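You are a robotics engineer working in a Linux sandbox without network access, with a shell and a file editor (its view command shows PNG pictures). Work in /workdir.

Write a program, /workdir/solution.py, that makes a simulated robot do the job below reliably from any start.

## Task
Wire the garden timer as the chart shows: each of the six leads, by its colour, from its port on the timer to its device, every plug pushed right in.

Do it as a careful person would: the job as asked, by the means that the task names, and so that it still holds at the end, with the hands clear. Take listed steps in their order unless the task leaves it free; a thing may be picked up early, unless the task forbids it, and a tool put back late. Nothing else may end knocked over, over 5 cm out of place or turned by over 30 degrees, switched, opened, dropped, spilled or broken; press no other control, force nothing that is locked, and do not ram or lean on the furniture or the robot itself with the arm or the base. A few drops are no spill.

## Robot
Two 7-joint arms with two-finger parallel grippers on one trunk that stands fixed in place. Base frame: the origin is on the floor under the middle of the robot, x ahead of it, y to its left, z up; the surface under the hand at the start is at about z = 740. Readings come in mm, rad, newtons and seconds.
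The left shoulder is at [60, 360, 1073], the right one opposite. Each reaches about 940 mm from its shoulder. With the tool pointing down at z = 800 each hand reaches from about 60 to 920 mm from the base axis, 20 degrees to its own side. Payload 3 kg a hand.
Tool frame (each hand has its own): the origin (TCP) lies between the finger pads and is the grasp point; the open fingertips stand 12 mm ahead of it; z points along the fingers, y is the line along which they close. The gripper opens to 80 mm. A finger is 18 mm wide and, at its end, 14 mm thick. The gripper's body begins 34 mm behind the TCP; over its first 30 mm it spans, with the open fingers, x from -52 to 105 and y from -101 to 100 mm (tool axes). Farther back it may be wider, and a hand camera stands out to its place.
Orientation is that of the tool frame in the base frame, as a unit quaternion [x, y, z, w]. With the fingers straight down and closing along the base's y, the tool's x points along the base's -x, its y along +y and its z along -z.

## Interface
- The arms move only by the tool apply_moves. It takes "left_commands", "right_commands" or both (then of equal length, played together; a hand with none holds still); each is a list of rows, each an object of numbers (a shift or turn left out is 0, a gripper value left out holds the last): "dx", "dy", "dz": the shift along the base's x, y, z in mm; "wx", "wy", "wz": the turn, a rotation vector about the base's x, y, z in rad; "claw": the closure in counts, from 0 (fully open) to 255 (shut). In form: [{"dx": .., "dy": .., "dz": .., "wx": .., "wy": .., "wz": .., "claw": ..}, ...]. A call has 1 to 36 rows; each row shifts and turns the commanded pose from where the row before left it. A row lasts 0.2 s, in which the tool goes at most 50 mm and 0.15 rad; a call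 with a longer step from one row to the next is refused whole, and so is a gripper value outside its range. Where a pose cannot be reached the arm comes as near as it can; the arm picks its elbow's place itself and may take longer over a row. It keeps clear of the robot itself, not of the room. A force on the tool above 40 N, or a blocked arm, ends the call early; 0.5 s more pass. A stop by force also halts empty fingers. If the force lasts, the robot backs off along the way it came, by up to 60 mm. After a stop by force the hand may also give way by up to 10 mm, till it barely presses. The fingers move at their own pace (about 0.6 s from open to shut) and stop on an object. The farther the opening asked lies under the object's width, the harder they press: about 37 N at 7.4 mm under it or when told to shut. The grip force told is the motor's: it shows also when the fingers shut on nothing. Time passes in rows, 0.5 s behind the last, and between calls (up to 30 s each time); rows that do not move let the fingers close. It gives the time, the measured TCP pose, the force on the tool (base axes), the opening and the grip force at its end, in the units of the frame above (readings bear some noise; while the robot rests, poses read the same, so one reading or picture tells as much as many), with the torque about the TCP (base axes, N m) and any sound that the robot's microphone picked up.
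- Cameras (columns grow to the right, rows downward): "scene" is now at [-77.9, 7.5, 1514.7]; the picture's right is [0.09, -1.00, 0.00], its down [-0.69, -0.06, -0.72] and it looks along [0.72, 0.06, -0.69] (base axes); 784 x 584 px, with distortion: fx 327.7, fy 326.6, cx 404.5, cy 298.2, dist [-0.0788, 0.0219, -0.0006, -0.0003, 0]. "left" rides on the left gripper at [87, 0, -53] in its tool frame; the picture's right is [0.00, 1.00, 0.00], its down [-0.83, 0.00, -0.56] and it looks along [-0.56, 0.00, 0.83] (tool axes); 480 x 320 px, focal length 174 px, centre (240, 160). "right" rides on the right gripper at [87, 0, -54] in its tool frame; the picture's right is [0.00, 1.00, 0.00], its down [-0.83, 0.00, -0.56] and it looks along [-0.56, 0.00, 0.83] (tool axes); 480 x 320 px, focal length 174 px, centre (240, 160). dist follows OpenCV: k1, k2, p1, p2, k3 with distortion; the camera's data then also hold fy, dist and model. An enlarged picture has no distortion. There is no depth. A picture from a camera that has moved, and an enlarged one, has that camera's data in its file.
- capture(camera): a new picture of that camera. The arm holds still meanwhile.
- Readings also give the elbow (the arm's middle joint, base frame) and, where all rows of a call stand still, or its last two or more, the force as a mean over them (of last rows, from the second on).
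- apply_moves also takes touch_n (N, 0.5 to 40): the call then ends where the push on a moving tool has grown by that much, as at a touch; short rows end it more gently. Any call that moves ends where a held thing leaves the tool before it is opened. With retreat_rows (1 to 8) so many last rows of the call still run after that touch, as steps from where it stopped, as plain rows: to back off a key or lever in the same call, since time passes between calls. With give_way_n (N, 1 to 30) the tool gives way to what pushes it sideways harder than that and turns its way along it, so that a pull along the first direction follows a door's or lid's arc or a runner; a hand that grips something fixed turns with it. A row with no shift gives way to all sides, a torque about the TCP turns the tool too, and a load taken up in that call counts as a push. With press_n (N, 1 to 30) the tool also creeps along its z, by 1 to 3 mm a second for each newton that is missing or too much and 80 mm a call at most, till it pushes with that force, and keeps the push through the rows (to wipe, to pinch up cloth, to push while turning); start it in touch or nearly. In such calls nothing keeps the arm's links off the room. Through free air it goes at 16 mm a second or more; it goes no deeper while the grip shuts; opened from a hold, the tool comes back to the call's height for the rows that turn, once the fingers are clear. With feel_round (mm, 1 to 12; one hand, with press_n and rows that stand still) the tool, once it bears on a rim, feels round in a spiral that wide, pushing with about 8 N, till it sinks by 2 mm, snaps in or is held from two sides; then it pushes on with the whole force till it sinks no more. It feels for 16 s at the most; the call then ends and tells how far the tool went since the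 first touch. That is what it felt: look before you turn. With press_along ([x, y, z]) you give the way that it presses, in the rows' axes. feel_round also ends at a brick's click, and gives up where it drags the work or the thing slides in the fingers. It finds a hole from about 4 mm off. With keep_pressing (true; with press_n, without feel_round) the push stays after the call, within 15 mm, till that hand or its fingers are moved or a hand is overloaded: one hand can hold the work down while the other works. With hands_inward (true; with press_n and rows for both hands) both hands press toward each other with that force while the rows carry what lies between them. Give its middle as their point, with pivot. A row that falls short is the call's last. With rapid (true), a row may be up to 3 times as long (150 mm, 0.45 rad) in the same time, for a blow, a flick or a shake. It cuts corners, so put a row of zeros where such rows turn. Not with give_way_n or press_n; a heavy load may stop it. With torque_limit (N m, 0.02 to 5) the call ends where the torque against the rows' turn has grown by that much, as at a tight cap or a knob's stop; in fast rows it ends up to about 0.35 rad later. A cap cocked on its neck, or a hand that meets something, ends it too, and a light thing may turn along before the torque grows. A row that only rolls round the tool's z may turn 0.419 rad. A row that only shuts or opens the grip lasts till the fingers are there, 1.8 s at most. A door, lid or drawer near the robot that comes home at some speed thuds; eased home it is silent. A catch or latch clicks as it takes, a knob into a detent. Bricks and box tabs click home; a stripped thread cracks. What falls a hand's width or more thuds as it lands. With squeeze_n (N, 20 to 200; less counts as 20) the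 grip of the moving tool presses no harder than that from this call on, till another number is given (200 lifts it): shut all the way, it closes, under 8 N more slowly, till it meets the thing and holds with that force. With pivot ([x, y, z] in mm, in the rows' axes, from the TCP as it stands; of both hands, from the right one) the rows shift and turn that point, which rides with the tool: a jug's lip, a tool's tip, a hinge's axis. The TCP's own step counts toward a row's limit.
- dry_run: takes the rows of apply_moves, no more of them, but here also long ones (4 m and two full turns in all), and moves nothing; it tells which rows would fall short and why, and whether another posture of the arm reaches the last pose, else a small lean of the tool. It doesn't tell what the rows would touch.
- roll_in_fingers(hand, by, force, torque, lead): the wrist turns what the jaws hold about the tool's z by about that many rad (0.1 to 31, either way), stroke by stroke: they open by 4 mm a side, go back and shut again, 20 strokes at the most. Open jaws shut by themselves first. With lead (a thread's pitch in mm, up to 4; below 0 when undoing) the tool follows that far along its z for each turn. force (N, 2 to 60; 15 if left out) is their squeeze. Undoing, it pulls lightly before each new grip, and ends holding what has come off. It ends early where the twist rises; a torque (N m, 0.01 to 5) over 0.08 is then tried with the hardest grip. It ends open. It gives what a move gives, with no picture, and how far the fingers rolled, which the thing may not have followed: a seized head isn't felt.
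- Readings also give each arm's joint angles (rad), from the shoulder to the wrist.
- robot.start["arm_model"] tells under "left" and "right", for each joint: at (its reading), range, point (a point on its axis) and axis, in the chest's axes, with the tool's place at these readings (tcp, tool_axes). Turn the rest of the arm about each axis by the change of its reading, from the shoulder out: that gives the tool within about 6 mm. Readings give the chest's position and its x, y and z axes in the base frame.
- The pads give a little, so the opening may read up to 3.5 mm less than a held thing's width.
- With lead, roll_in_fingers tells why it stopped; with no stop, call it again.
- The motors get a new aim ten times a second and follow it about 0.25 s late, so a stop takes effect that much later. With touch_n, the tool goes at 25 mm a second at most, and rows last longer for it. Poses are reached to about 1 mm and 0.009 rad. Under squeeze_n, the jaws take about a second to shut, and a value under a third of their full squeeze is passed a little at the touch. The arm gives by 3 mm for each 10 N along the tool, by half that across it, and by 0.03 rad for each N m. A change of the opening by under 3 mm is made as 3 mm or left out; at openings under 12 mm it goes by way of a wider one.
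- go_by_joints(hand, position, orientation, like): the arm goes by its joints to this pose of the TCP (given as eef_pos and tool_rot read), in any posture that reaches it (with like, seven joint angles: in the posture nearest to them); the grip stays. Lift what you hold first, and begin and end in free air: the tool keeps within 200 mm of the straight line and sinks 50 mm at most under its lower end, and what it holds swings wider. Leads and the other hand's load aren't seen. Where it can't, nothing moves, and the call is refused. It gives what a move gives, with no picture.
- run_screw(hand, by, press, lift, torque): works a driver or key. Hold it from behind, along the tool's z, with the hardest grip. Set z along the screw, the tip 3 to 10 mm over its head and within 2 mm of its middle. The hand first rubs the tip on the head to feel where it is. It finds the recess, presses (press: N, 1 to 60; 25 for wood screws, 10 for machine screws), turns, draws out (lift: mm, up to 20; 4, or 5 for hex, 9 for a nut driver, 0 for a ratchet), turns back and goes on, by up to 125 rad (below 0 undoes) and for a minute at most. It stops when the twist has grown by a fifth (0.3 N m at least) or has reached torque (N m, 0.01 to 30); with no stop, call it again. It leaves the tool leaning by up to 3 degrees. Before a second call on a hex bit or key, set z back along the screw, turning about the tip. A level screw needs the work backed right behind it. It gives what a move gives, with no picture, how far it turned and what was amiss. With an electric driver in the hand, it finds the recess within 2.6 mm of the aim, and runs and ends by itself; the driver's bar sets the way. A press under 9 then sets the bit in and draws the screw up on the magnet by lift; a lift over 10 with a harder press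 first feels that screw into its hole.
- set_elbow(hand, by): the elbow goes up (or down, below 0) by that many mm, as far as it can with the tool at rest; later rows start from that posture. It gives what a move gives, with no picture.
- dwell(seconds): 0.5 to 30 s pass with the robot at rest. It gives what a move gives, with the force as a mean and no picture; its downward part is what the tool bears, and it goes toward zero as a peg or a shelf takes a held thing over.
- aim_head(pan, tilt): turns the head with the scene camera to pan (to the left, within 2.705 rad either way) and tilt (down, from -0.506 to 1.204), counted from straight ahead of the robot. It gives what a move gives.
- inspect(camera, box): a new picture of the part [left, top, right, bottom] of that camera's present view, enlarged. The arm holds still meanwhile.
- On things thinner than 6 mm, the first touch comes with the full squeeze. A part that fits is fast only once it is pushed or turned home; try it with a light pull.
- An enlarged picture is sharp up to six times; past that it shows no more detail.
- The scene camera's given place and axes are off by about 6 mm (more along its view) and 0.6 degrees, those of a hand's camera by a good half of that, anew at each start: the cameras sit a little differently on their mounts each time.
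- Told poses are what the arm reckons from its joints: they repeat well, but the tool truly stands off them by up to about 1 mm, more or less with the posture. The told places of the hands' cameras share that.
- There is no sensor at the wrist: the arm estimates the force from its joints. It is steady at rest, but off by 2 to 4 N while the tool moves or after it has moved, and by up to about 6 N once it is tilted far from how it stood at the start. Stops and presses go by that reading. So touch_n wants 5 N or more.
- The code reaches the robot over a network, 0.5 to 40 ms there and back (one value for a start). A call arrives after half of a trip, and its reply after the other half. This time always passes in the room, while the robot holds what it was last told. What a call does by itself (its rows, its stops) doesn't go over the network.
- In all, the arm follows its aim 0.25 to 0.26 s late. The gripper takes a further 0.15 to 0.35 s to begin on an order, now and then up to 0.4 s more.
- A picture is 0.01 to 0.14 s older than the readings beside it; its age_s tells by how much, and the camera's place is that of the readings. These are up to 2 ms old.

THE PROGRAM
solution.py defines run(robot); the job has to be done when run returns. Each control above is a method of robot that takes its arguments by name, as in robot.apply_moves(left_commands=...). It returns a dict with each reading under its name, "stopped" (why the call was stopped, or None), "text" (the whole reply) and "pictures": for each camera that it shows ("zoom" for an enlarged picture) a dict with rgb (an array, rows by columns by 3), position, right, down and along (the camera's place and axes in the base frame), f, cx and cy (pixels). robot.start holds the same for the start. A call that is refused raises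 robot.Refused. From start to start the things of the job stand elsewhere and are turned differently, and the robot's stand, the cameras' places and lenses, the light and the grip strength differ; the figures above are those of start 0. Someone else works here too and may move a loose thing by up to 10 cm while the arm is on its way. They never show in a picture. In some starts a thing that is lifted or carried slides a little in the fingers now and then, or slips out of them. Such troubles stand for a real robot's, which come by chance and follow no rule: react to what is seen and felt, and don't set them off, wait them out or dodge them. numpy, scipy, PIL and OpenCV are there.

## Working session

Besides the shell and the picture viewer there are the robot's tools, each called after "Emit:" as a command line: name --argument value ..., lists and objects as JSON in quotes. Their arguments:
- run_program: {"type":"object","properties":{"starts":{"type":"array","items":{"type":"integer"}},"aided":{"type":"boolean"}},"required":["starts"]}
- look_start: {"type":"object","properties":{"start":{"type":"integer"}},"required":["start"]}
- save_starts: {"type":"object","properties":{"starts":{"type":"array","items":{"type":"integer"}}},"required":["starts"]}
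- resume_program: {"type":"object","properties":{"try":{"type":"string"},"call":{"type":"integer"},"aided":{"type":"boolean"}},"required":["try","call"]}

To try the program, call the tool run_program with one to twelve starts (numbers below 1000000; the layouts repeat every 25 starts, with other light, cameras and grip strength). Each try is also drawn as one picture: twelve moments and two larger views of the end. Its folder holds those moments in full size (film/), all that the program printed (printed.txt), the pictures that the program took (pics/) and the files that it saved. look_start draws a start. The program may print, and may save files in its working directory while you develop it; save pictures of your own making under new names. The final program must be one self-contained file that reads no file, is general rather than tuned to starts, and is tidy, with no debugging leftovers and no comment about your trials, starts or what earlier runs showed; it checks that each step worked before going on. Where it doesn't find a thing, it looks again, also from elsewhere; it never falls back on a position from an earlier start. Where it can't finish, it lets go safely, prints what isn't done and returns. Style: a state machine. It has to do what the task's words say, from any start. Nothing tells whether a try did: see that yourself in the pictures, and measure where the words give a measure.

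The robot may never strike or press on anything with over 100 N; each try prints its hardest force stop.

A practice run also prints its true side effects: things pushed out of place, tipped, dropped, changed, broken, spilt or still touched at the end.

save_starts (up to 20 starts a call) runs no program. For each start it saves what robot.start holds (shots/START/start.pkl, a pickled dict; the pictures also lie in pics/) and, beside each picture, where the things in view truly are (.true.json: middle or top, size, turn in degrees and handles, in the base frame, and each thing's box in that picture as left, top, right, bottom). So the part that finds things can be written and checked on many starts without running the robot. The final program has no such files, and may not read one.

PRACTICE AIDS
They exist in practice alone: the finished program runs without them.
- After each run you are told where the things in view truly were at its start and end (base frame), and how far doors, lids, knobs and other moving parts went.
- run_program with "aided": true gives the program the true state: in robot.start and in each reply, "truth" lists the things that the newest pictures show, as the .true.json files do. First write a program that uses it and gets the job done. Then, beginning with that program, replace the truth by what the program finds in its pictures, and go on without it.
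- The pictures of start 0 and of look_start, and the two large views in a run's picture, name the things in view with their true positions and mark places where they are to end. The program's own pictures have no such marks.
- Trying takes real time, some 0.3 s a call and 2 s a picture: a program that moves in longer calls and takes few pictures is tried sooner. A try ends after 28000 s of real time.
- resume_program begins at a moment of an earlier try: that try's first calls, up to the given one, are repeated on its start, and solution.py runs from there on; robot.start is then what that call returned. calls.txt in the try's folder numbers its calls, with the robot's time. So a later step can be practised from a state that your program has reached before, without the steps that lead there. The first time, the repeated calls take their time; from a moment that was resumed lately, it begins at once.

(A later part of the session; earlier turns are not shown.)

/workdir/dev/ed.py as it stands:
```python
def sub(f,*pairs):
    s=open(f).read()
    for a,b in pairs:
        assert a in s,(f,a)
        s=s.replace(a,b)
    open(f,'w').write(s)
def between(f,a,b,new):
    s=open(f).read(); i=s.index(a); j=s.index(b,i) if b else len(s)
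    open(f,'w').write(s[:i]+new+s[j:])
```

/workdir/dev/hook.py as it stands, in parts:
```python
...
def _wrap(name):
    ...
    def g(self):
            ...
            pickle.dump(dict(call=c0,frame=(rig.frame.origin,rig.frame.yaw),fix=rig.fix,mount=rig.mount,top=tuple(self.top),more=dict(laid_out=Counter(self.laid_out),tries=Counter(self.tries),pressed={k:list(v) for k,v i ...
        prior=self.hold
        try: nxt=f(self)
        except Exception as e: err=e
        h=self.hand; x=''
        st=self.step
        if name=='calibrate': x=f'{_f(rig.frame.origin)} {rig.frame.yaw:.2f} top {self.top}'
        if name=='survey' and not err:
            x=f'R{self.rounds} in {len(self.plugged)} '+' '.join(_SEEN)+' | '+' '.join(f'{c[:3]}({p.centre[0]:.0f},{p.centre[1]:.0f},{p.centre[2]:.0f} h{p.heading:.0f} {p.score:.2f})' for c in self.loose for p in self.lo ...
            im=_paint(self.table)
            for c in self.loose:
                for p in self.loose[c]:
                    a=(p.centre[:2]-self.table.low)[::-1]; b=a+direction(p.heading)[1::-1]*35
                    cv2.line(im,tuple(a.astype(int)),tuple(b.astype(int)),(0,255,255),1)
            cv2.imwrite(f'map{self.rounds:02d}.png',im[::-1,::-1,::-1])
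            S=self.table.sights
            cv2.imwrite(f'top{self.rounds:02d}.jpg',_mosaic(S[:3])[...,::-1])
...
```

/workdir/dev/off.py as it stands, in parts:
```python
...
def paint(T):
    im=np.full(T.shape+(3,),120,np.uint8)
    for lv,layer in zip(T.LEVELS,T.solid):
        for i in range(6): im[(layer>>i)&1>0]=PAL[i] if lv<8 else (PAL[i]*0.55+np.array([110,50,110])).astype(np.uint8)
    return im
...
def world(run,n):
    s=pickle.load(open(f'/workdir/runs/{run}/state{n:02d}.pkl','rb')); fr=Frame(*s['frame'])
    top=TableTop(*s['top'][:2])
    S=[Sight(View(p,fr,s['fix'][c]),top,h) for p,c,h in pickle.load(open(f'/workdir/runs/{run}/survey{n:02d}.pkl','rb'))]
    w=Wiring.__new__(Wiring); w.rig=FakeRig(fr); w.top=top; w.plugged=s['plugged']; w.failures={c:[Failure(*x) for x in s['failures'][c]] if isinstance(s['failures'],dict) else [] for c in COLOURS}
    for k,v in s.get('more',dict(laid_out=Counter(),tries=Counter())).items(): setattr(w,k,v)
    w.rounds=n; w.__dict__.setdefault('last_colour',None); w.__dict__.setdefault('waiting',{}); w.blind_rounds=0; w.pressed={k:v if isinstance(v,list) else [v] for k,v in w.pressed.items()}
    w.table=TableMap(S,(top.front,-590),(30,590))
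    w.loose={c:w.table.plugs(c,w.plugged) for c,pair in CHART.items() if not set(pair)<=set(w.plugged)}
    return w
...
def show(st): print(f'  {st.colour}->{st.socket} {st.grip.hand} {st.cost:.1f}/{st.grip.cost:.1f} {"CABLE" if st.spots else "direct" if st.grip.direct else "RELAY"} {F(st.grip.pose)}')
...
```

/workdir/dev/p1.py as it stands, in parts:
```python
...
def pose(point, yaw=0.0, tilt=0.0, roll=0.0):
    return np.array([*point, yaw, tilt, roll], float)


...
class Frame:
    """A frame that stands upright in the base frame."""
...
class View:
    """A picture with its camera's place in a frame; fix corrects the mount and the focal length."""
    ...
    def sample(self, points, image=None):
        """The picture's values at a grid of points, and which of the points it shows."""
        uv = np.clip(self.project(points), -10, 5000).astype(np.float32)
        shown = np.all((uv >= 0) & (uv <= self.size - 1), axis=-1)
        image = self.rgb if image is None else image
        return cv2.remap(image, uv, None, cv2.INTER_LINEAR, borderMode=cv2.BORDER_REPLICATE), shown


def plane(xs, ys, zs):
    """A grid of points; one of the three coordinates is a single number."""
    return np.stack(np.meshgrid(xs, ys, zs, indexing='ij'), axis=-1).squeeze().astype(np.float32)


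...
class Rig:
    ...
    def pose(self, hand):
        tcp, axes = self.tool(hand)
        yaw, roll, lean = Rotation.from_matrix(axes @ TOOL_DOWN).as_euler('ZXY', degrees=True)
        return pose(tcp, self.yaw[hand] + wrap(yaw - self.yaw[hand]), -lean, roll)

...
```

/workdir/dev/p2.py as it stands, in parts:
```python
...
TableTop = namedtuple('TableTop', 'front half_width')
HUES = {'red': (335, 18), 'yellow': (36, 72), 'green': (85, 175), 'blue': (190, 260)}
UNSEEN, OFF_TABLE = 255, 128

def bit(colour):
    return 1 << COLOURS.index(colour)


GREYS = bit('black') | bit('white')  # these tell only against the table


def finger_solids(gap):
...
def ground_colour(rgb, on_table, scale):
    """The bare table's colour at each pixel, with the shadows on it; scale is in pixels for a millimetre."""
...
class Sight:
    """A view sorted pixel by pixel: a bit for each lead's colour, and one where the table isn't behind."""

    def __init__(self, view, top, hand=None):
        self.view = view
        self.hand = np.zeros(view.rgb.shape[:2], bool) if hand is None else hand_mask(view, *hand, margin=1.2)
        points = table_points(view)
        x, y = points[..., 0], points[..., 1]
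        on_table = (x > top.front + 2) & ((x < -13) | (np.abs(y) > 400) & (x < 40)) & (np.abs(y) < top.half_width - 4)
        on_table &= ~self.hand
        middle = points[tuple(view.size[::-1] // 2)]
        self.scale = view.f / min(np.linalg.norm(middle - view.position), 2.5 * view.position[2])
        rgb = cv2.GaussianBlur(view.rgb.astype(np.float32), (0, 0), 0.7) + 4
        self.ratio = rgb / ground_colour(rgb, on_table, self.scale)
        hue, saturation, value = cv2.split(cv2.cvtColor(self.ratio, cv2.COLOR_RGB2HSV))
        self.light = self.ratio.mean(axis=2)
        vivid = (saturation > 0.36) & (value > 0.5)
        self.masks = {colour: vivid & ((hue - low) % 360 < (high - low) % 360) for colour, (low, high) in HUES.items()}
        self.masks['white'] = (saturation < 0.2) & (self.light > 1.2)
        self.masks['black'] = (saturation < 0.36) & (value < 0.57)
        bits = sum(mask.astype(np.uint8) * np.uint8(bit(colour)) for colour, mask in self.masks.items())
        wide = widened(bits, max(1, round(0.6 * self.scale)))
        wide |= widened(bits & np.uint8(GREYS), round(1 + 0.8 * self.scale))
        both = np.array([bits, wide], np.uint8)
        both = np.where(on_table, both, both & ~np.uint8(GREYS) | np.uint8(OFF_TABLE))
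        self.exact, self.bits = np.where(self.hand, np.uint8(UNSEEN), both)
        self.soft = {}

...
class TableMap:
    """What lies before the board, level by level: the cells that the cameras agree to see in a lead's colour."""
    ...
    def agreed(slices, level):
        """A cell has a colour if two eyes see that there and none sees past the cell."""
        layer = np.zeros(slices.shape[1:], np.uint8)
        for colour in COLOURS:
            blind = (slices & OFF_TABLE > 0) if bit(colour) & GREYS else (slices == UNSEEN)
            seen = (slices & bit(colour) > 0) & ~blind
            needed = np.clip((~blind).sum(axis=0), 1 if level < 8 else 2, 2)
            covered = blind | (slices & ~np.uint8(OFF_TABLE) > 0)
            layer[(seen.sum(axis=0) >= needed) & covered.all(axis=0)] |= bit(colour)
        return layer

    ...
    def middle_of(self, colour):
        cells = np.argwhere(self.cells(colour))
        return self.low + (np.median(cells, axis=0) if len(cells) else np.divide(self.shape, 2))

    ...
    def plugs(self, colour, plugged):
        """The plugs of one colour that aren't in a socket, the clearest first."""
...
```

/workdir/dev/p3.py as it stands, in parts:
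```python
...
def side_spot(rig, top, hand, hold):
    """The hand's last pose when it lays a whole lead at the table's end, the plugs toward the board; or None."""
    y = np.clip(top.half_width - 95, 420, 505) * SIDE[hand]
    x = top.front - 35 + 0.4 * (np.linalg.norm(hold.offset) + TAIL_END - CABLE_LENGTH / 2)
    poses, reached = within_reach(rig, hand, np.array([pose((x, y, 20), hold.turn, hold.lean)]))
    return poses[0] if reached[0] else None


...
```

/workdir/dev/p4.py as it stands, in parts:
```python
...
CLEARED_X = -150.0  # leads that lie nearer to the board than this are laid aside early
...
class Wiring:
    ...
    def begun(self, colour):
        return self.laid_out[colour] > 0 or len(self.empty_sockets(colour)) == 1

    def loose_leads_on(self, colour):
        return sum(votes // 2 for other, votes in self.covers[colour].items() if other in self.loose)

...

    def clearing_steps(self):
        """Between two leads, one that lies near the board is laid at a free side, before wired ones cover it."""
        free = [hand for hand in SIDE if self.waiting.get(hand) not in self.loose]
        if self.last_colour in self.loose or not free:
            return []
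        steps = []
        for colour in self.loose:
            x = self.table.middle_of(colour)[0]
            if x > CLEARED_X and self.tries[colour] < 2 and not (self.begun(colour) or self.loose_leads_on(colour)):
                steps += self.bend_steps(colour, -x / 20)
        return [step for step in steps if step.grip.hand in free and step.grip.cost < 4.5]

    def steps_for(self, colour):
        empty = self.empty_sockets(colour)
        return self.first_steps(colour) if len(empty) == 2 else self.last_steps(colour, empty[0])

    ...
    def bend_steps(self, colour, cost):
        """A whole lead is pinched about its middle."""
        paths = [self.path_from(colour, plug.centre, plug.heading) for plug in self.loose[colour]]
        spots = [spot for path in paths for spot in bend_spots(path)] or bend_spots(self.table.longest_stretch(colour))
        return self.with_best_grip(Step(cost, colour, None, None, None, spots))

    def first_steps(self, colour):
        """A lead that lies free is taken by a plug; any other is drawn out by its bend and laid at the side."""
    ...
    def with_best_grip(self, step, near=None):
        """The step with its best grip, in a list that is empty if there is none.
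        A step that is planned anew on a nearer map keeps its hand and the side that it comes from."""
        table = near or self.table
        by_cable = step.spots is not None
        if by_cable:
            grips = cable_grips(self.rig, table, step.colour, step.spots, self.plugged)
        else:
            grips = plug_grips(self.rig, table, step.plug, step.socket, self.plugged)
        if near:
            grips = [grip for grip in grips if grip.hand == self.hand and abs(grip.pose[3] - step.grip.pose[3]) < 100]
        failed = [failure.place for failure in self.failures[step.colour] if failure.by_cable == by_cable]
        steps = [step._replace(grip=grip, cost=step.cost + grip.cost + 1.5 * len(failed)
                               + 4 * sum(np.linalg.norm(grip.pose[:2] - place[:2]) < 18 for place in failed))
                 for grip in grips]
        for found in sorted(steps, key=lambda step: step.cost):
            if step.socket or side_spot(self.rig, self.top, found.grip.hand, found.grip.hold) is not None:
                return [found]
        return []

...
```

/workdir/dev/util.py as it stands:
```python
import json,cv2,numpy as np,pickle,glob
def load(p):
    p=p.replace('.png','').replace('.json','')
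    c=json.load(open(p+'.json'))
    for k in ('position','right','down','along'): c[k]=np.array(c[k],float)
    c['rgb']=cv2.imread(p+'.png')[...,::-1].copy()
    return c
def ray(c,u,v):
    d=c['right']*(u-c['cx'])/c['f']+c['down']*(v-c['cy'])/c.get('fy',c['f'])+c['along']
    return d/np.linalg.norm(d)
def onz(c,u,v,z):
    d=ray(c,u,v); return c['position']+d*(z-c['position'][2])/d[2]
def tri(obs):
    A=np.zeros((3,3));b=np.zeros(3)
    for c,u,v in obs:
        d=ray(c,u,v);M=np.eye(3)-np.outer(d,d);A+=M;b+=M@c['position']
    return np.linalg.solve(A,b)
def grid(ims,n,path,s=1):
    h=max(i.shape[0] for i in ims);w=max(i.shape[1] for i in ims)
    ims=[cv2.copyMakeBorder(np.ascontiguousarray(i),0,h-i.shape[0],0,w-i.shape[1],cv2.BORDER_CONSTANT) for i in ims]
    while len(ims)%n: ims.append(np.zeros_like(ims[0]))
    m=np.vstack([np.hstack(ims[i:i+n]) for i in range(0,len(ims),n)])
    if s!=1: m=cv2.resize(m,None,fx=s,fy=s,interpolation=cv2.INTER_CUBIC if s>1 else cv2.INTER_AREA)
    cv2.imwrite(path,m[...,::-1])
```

View /workdir/dev/v/a.png

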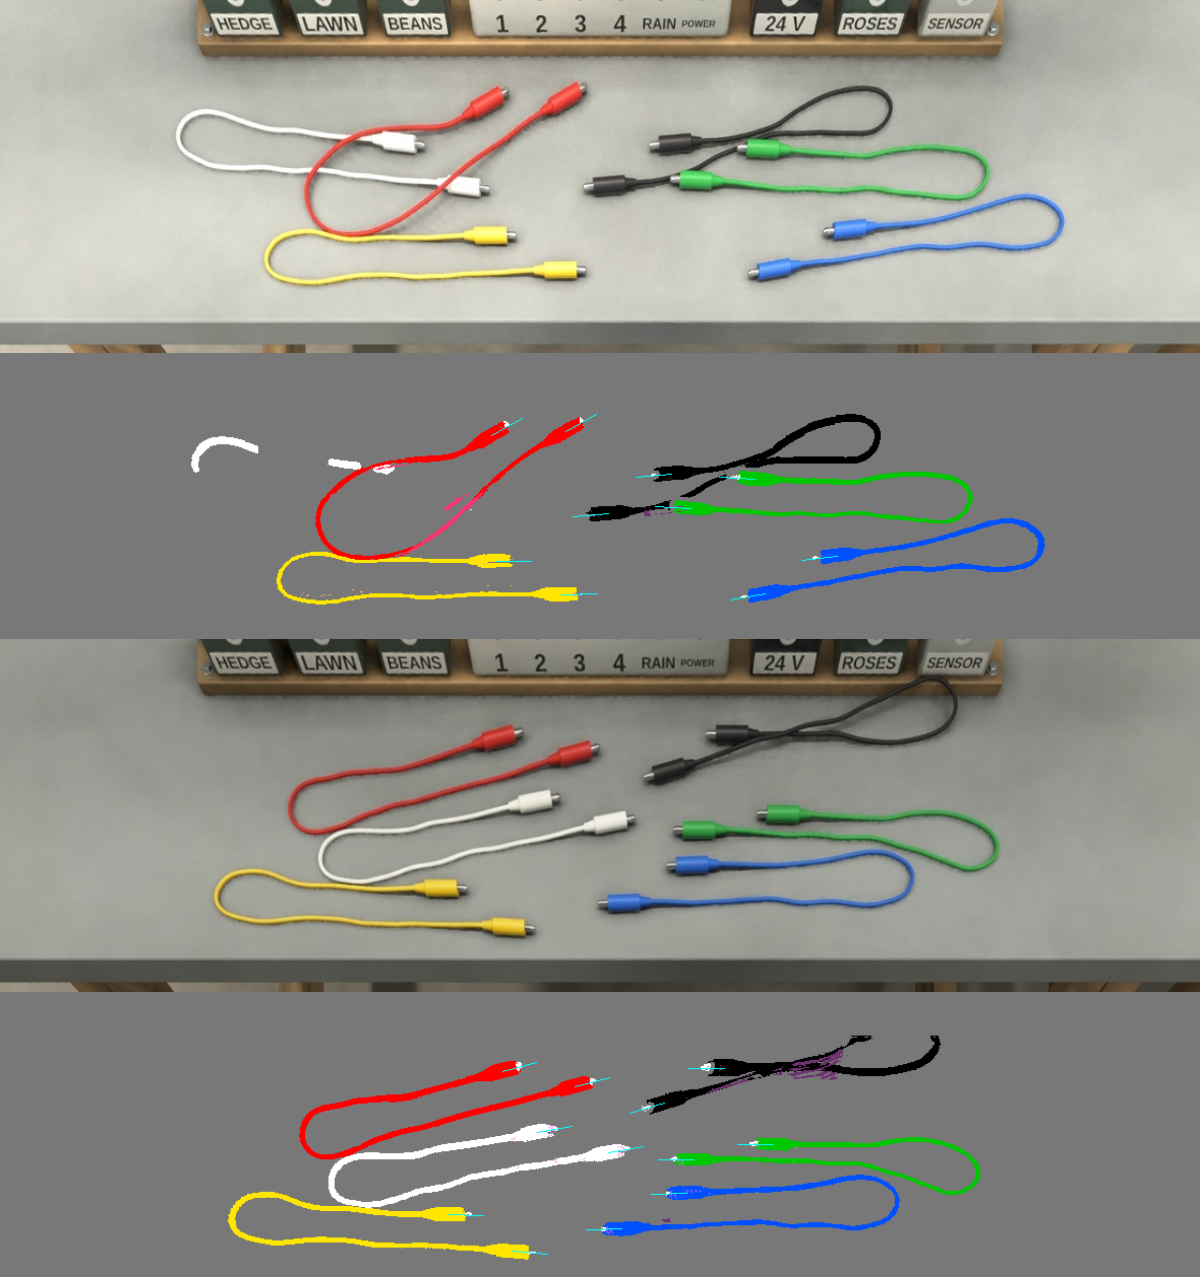

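```bash
cd /workdir/dev && cat > t14.py <<'E'
from off import *
import off
# white lead's contrast per camera: use the state with the white lead untouched
for run in sys.argv[1:]:
    s=pickle.load(open(f'/workdir/runs/{run}/state01.pkl','rb')); fr=Frame(*s['frame']); top=TableTop(*s['top'][:2])
    V=[(View(p,fr,s['fix'][c]),c,h) for p,c,h in pickle.load(open(f'/workdir/runs/{run}/survey01.pkl','rb'))]
    out=[]
    for k in (2,1,4,5):
        v,c,h=V[k]; S=Sight(v,top,h)
        g=plane(np.arange(-240.,-30,0.5),np.arange(0.,480,0.5),3)
        li,sh=v.sample(g,S.light.astype(np.float32)); rg,_=v.sample(g); hm,_=v.sample(g,S.hand.astype(np.float32)); ra,_=v.sample(g,S.ratio.astype(np.float32))
        sh&=hm<0.01; grey=np.ptp(ra,axis=2)/ra.max(axis=2)<0.2
        x=li[sh&grey]; lum=rg.mean(axis=2)[sh&grey]
        out.append(f'{c[0]}{k} g{np.median(lum):.0f} w{np.percentile(lum,99.6):.0f} r{np.percentile(x,99.6):.2f} n{np.percentile(x,90):.3f}')
    print(run,' | '.join(out),flush=True)
E
timeout 570 python3 t14.py $(cd ../runs; ls -d 032_* 030_* 029_* 028_start9 028_start10 028_start11 018_start[367]) | sed 's/_start/_/'
```

```text
018_3 s2 g131 w200 r1.66 n1.024 | s1 g141 w222 r1.75 n1.022 | l4 g165 w251 r1.63 n1.022 | l5 g168 w233 r1.49 n1.020
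018_6 s2 g150 w251 r1.61 n1.021 | s1 g153 w251 r1.76 n1.026 | l4 g152 w245 r1.63 n1.025 | l5 g142 w228 r1.50 n1.019
018_7 s2 g144 w229 r1.60 n1.026 | s1 g143 w234 r1.71 n1.030 | l4 g162 w252 r1.61 n1.025 | l5 g161 w249 r1.54 n1.018
028_10 s2 g152 w249 r1.60 n1.021 | s1 g144 w252 r1.74 n1.034 | l4 g132 w223 r1.68 n1.027 | l5 g138 w201 r1.40 n1.014
028_11 s2 g139 w234 r1.57 n1.014 | s1 g145 w245 r1.65 n1.027 | l4 g154 w252 r1.56 n1.020 | l5 g155 w243 r1.46 n1.015
028_9 s2 g142 w233 r1.71 n1.026 | s1 g144 w230 r1.71 n1.021 | l4 g166 w254 r1.66 n1.027 | l5 g149 w238 r1.61 n1.026
029_26 s2 g161 w240 r1.59 n1.015 | s1 g152 w243 r1.66 n1.031 | l4 g151 w233 r1.61 n1.024 | l5 g172 w250 r1.53 n1.015
029_27 s2 g125 w217 r1.79 n1.028 | s1 g130 w215 r1.79 n1.027 | l4 g145 w234 r1.69 n1.025 | l5 g135 w224 r1.62 n1.028
029_30 s2 g176 w252 r1.58 n1.021 | s1 g163 w252 r1.60 n1.031 | l4 g184 w255 r1.49 n1.024 | l5 g205 w255 r1.33 n1.017
029_8 s2 g145 w241 r1.64 n1.023 | s1 g153 w254 r1.67 n1.026 | l4 g158 w255 r1.62 n1.025 | l5 g151 w237 r1.50 n1.020
030_25 s2 g175 w254 r1.44 n1.015 | s1 g166 w255 r1.48 n1.032 | l4 g172 w255 r1.48 n1.029 | l5 g177 w238 r1.30 n1.012
030_28 s2 g121 w194 r1.75 n1.023 | s1 g124 w208 r1.86 n1.025 | l4 g128 w205 r1.75 n1.027 | l5 g133 w198 r1.56 n1.022
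030_29 s2 g171 w255 r1.54 n1.031 | s1 g187 w255 r1.52 n1.027 | l4 g161 w242 r1.58 n1.025 | l5 g167 w255 r1.51 n1.025
030_31 s2 g148 w234 r1.53 n1.019 | s1 g144 w234 r1.67 n1.026 | l4 g172 w255 r1.56 n1.023 | l5 g162 w246 r1.45 n1.016
030_32 s2 g143 w232 r1.62 n1.023 | s1 g137 w234 r1.79 n1.032 | l4 g155 w249 r1.70 n1.027 | l5 g155 w232 r1.54 n1.019
030_34 s2 g147 w253 r1.85 n1.035 | s1 g159 w254 r1.86 n1.025 | l4 g146 w235 r1.77 n1.030 | l5 g144 w245 r1.68 n1.029
030_35 s2 g146 w246 r1.60 n1.024 | s1 g145 w250 r1.72 n1.035 | l4 g171 w254 r1.51 n1.026 | l5 g159 w235 r1.35 n1.015
030_36 s2 g164 w245 r1.43 n1.013 | s1 g159 w247 r1.55 n1.028 | l4 g160 w251 r1.54 n1.021 | l5 g172 w253 r1.41 n1.015
032_50 s2 g152 w248 r1.55 n1.016 | s1 g148 w254 r1.64 n1.034 | l4 g145 w244 r1.59 n1.028 | l5 g149 w207 r1.35 n1.012
032_51 s2 g149 w242 r1.67 n1.015 | s1 g146 w251 r1.72 n1.029 | l4 g143 w232 r1.66 n1.025 | l5 g136 w207 r1.58 n1.017
032_52 s2 g187 w255 r1.51 n1.020 | s1 g176 w255 r1.56 n1.024 | l4 g183 w255 r1.49 n1.022 | l5 g184 w254 r1.57 n1.025
032_53 s2 g145 w234 r1.73 n1.023 | s1 g140 w239 r1.85 n1.027 | l4 g149 w244 r1.76 n1.026 | l5 g150 w227 r1.55 n1.021
032_54 s2 g153 w237 r1.62 n1.019 | s1 g151 w237 r1.66 n1.024 | l4 g186 w255 r1.46 n1.022 | l5 g174 w255 r1.45 n1.017
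032_55 s2 g206 w255 r1.36 n1.020 | s1 g196 w255 r1.38 n1.029 | l4 g227 w255 r1.18 n1.021 | l5 g224 w255 r1.23 n1.015
032_56 s2 g136 w236 r1.62 n1.025 | s1 g150 w244 r1.71 n1.024 | l4 g135 w222 r1.63 n1.024 | l5 g133 w223 r1.55 n1.022
032_57 s2 g153 w250 r1.64 n1.029 | s1 g151 w252 r1.77 n1.034 | l4 g160 w254 r1.71 n1.030 | l5 g164 w248 r1.52 n1.020
032_58 s2 g156 w251 r1.61 n1.018 | s1 g150 w254 r1.72 n1.031 | l4 g104 w175 r1.71 n1.027 | l5 g96 w152 r1.55 n1.020
032_59 s2 g160 w254 r1.70 n1.026 | s1 g160 w253 r1.72 n1.023 | l4 g171 w255 r1.61 n1.026 | l5 g165 w253 r1.58 n1.026
032_60 s2 g155 w235 r1.49 n1.016 | s1 g145 w237 r1.63 n1.028 | l4 g161 w248 r1.56 n1.025 | l5 g181 w243 r1.29 n1.013
032_61 s2 g137 w218 r1.50 n1.017 | s1 g134 w221 r1.63 n1.030 | l4 g152 w240 r1.56 n1.020 | l5 g187 w253 r1.31 n1.013
```

```bash
cd /workdir/dev && python3 - <<'E'
from ed import *
between('p4.py','''    def clearing_steps(self):''','''    def steps_for(self''','''    def side_is_taken(self, hand, colour):
        return self.waiting.get(hand) in set(self.loose) - {colour}

    def clearing_steps(self):
        """Between two leads, one that lies near the board is laid at a free side, before wired ones cover it."""
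        if self.last_colour in self.loose and self.begun(self.last_colour):
            return []
        places = {colour: self.table.middle_of(colour) for colour in self.loose
                  if self.tries[colour] < 3 and not (self.begun(colour) or self.loose_leads_on(colour))}
        for colour, (x, y) in sorted(places.items(), key=lambda item: -item[1][0]):
            if x > CLEARED_X and not self.side_is_taken('left' if y > 0 else 'right', colour):
                return [step for step in self.bend_steps(colour, 0.0) if step.cost < 4.5] or self.first_steps(colour)
        return []

''')
between('p4.py','''        failed = [failure.place for''','''            if step.socket or side_spot(''','''        failed = [failure.place for failure in self.failures[step.colour] if failure.by_cable == by_cable]
        steps = []
        for grip in grips:
            setbacks = sum(5.5 if np.linalg.norm(grip.pose[:2] - place[:2]) < 18 else 1.5 for place in failed)
            crowding = 5 * (step.socket is None and self.side_is_taken(grip.hand, step.colour))
            steps.append(step._replace(grip=grip, cost=step.cost + grip.cost + setbacks + crowding))
        for found in sorted(steps, key=lambda step: step.cost):
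''')
sub('p2.py',
('UNSEEN, OFF_TABLE = 255, 128','UNSEEN, OFF_TABLE, GLARE = 255, 128, 64'),
('''    """A view sorted pixel by pixel: a bit for each lead's colour, and one where the table isn't behind."""
''','''    """A view sorted pixel by pixel: a bit for each lead's colour, one where the table isn't behind,
    and one where the table is too bright for a white lead to show."""
'''),
('''        self.ratio = rgb / ground_colour(rgb, on_table, self.scale)
        hue, saturation, value = cv2.split(cv2.cvtColor(self.ratio, cv2.COLOR_RGB2HSV))
        self.light = self.ratio.mean(axis=2)
''','''        ground = ground_colour(rgb, on_table, self.scale)
        hue, saturation, value = cv2.split(cv2.cvtColor(rgb / ground, cv2.COLOR_RGB2HSV))
        excess, room = (rgb / ground).mean(axis=2) - 1, (259 / ground).mean(axis=2) - 1
'''),
('''(self.light > 1.2)''','''(excess > np.clip(0.6 * room, 0.045, 0.2))'''),
('''        both = np.array([bits, wide], np.uint8)
''','''        both = np.array([bits, wide], np.uint8) | np.uint8(GLARE) * (room < 0.075)
'''),
('''            blind = (slices & OFF_TABLE > 0) if bit(colour) & GREYS else (slices == UNSEEN)
''','''            blind = (slices == UNSEEN) | (slices & BLINDING.get(colour, 0) > 0)
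'''),
('''(slices & ~np.uint8(OFF_TABLE) > 0)''','''(slices & ~np.uint8(OFF_TABLE | GLARE) > 0)'''),
('''GREYS = bit('black') | bit('white')  # these tell only against the table
''','''GREYS = bit('black') | bit('white')  # these tell only against the table
BLINDING = {'black': OFF_TABLE, 'white': OFF_TABLE | GLARE}
'''))
E
grep -n '\.ratio\|\.light' p?.py hook.py
cat > t15.py <<'E'
from off import *
ims=[]
for a in sys.argv[1:]:
    run,n,*gs=a.split(':'); gs=[float(g) for g in gs]; n=int(n)
    s=pickle.load(open(f'/workdir/runs/{run}/state{n:02d}.pkl','rb')); fr=Frame(*s['frame']); top=TableTop(*s['top'][:2])
    S=[]
    for p,c,h in pickle.load(open(f'/workdir/runs/{run}/survey{n:02d}.pkl','rb')):
        p=dict(p,rgb=np.clip(p['rgb']*gs[['scene','left','right'].index(c)],0,255).astype(np.uint8)); S.append(Sight(View(p,fr,s['fix'][c]),top,h))
    T=TableMap(S,(top.front,-590),(30,590)); ims.append(paint(T)[::-1,::-1])
    print(a,' '.join(f'{c[:3]}({p.centre[0]:.0f},{p.centre[1]:.0f},{p.centre[2]:.0f} h{p.heading:.0f} {p.score:.2f})' for c in ('white','yellow') for p in T.plugs(c,s['plugged'])))
cv2.imwrite('v/a.png',np.vstack(ims)[...,::-1])
E
timeout 500 python3 t15.py 032_start55:1:1:1:1 032_start55:1:1:1.08:1.08 032_start55:1:1.15:1.15:1.15 032_start55:10:1:1:1 029_start30:1:1:1:1
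```

```text
032_start55:1:1:1:1 whi(-89,187,6 h-96 0.82) whi(-130,129,6 h-97 0.75) yel(-175,103,6 h-90 0.91) yel(-208,38,6 h-89 0.90)
032_start55:1:1:1.08:1.08 whi(-89,187,6 h-96 0.82) whi(-130,129,6 h-97 0.75) yel(-208,38,6 h-89 0.88) yel(-175,103,6 h-90 0.86)
032_start55:1:1.15:1.15:1.15 whi(-89,187,6 h-96 0.81) whi(-130,129,6 h-97 0.63)
032_start55:10:1:1:1 whi(-90,189,6 h-92 0.87) whi(-130,130,6 h-95 0.67)
029_start30:1:1:1:1 whi(-89,188,6 h-96 0.83) whi(-130,129,6 h-97 0.66) yel(-176,104,6 h-89 0.99) yel(-208,38,6 h-89 0.95)
```

View /workdir/dev/v/a.png

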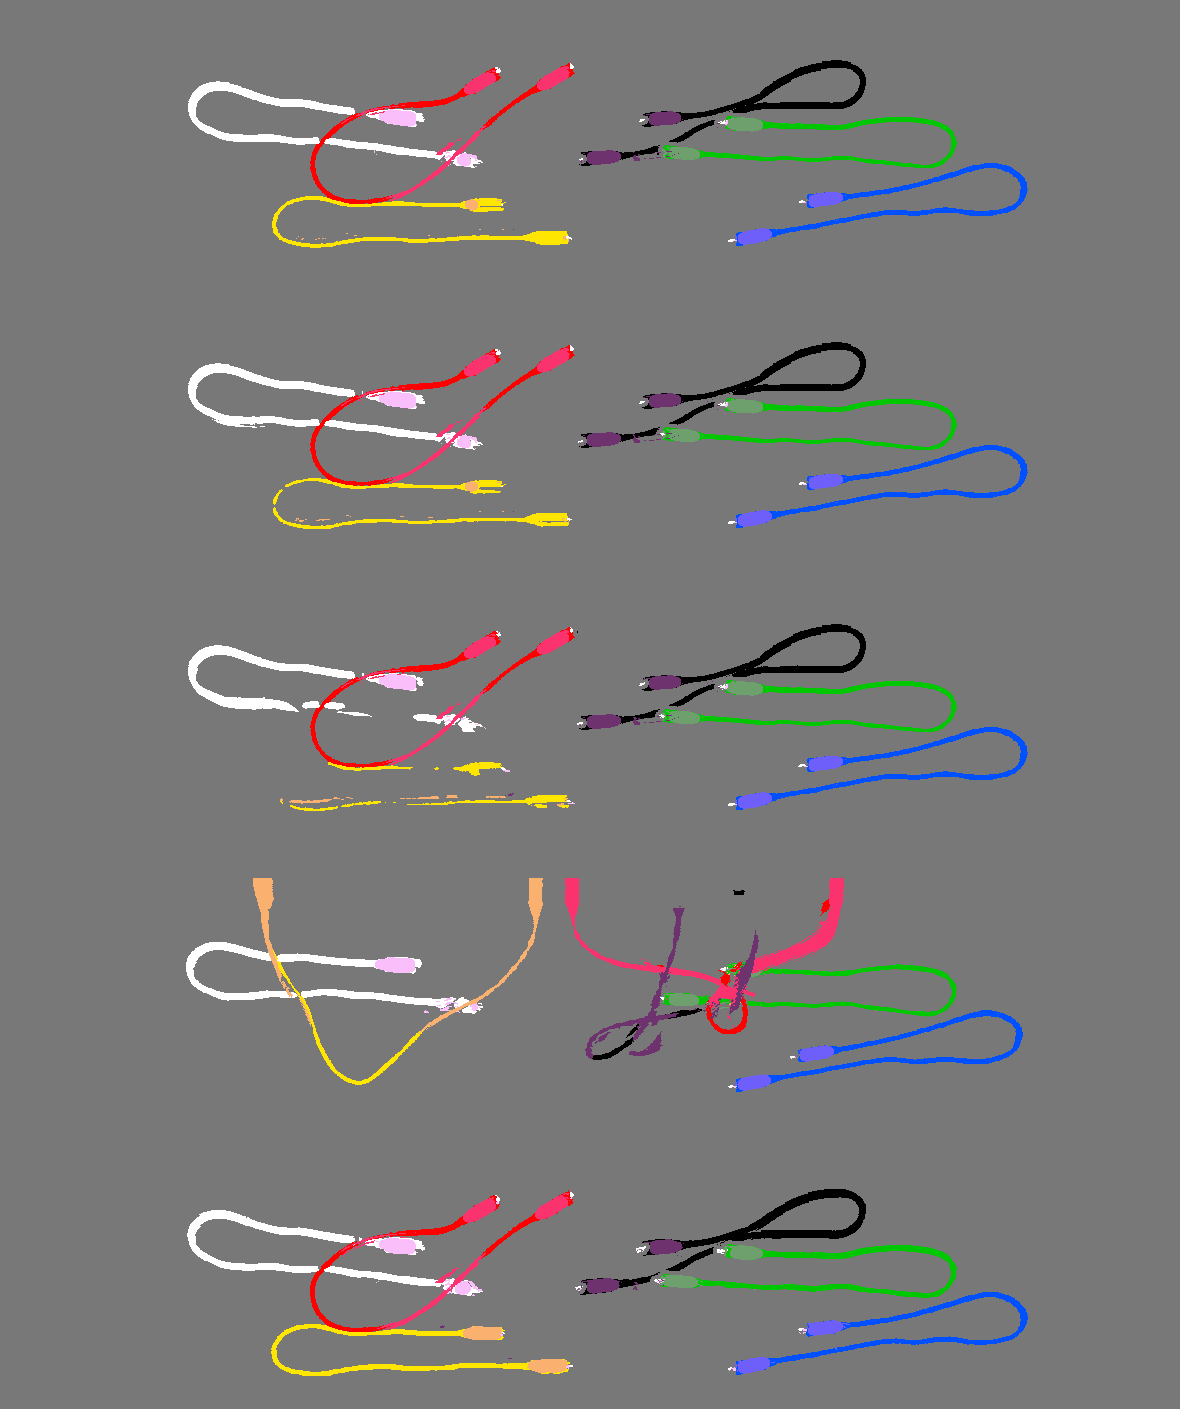

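```bash
cd /workdir/dev && python3 - <<'E'
from ed import *
sub('p2.py',('(saturation > 0.36) & (value > 0.5)','(saturation > np.clip(0.14 + 0.8 * room, 0.16, 0.36)) & (value > 0.5)'))
E
timeout 500 python3 t15.py 032_start55:1:1:1:1 032_start55:1:1:1.08:1.08 032_start55:1:1.15:1.15:1.15 032_start55:14:1:1:1 032_start58:1:0.7:0.7:0.7
```

```text
032_start55:1:1:1:1 whi(-89,187,6 h-96 0.82) whi(-130,129,6 h-97 0.75) yel(-176,103,6 h-90 0.97) yel(-208,38,6 h-89 0.91)
032_start55:1:1:1.08:1.08 whi(-89,187,6 h-96 0.82) whi(-130,129,6 h-97 0.75) yel(-176,103,6 h-89 0.96) yel(-208,38,6 h-89 0.91)
032_start55:1:1.15:1.15:1.15 whi(-89,187,6 h-96 0.81) whi(-130,129,6 h-97 0.63) yel(-176,103,6 h-90 0.96) yel(-208,38,6 h-89 0.92)
032_start55:14:1:1:1 whi(-162,58,6 h96 0.77)
032_start58:1:0.7:0.7:0.7 whi(-114,112,6 h-94 0.85) whi(-152,50,6 h-94 0.82) yel(-200,46,6 h-64 0.89) yel(-199,118,6 h-64 0.87)
```

View /workdir/dev/v/a.png

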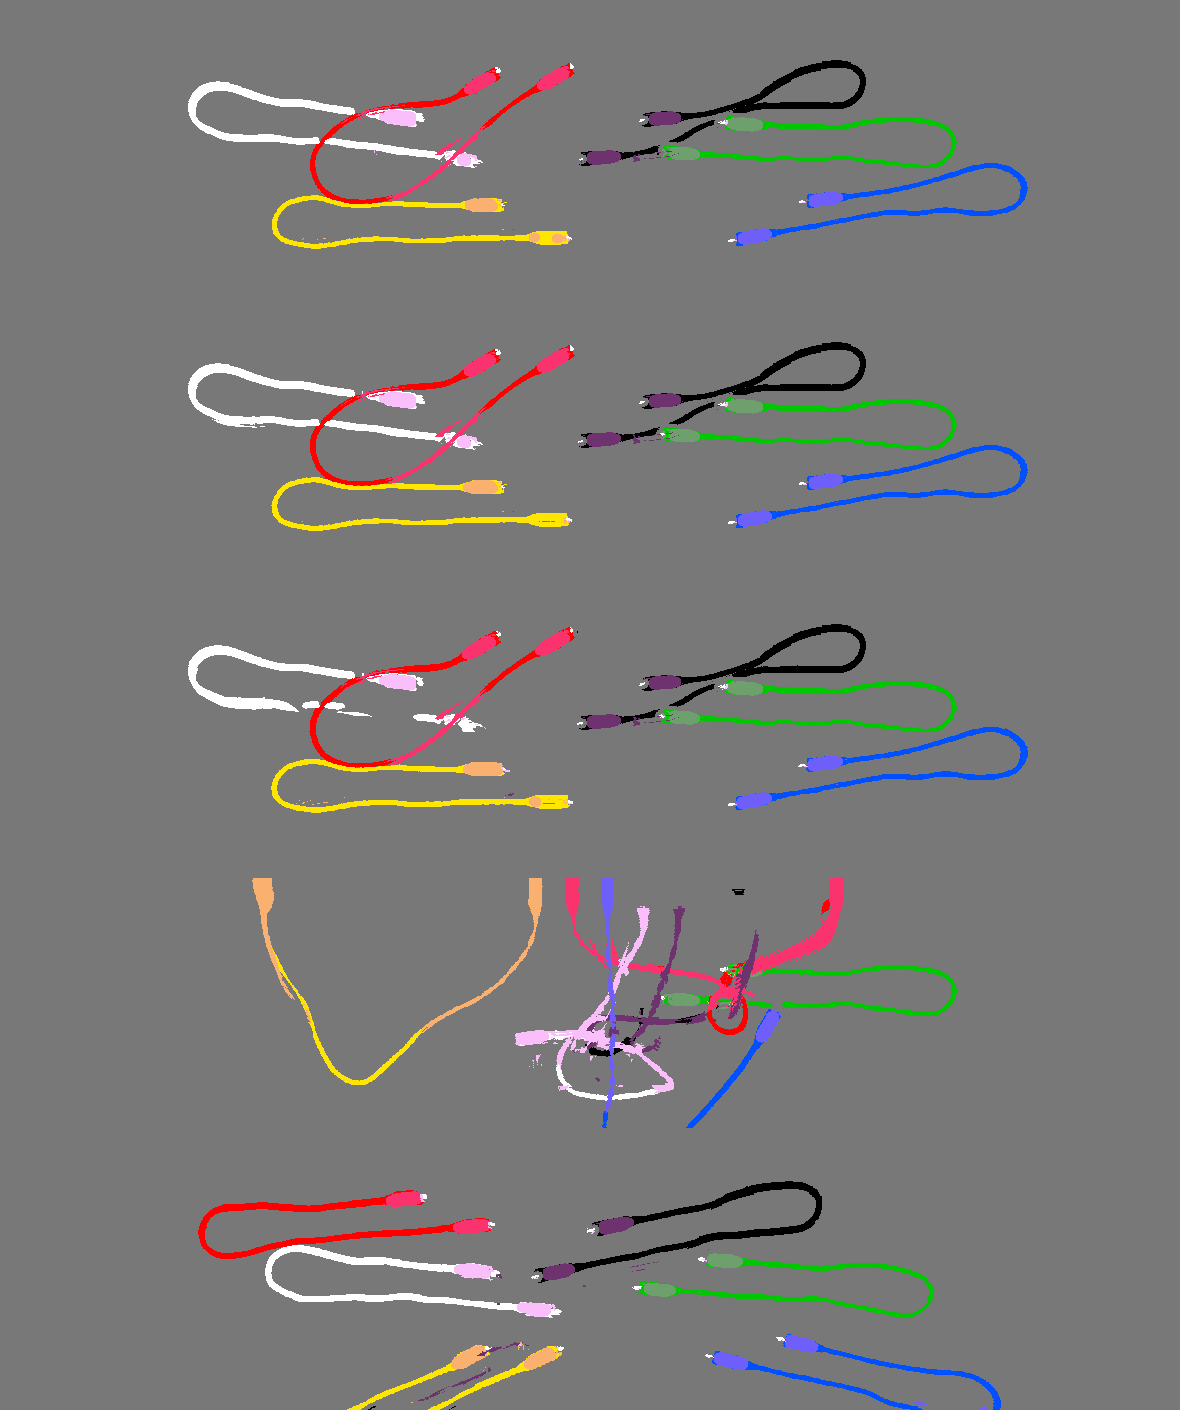

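```bash
cd /workdir/dev && grep -h -B1 '0.0 mm apart' ../runs/029_start26/log.txt ../runs/030_start31/log.txt ../runs/032_start51/log.txt | cut -c1-160; ./brief.sh 032_start51 | grep '!' | cut -c1-20; python3 - <<'E'
import cv2,numpy as np,re
W=1300
f=lambda i:cv2.resize(i,(W,int(i.shape[0]*W/i.shape[1])))
L=open('/workdir/runs/032_start51/log.txt').read(); n=int(re.findall(r'survey R(\d+)',L[:L.index('0.0 mm apart')])[-1])
cv2.imwrite('v/a.png',np.vstack([f(cv2.imread('/workdir/runs/'+n)) for n in ('029_start26/near13.jpg','030_start31/near10.jpg',f'032_start51/near{n:02d}.jpg','029_start26/top13.jpg')]))
E
```

```text
#548 t763 5s approach yellow->None left cost 12.3/3.6 BEND [-145.0, 393.6, 12.0, -182.6, 0.0, 0.0] 
#554 t771 8s take [-145.0, 393.0, 16.7, -182.3, 0.3, 0.4] gap 0.0 F [-0.3, 0.9, -1.3]  !!! the fingers stand 0.0 mm apart on the yellow lead
--
#402 t648 5s approach green->None right cost 11.0/2.9 BEND [-120.8, -256.1, 12.0, 90.3, 0.0, 0.0] 
#408 t656 8s take [-120.5, -255.2, 16.4, 90.3, 0.2, -0.0] gap 0.0 F [2.2, -0.8, -0.2]  !!! the fingers stand 0.0 mm apart on the green lead
--
#552 t790 4s approach yellow->None left cost 10.9/2.8 BEND [-105.1, 459.5, 12.0, -13.5, 0.0, 0.0] 
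#558 t799 10s take [-105.2, 458.9, 16.4, -13.7, 0.2, 0.0] gap 0.0 F [-0.1, 0.5, 3.5]  !!! the fingers stand 0.0 mm apart on the yellow lead
#537 R14 in 8 red-24
```

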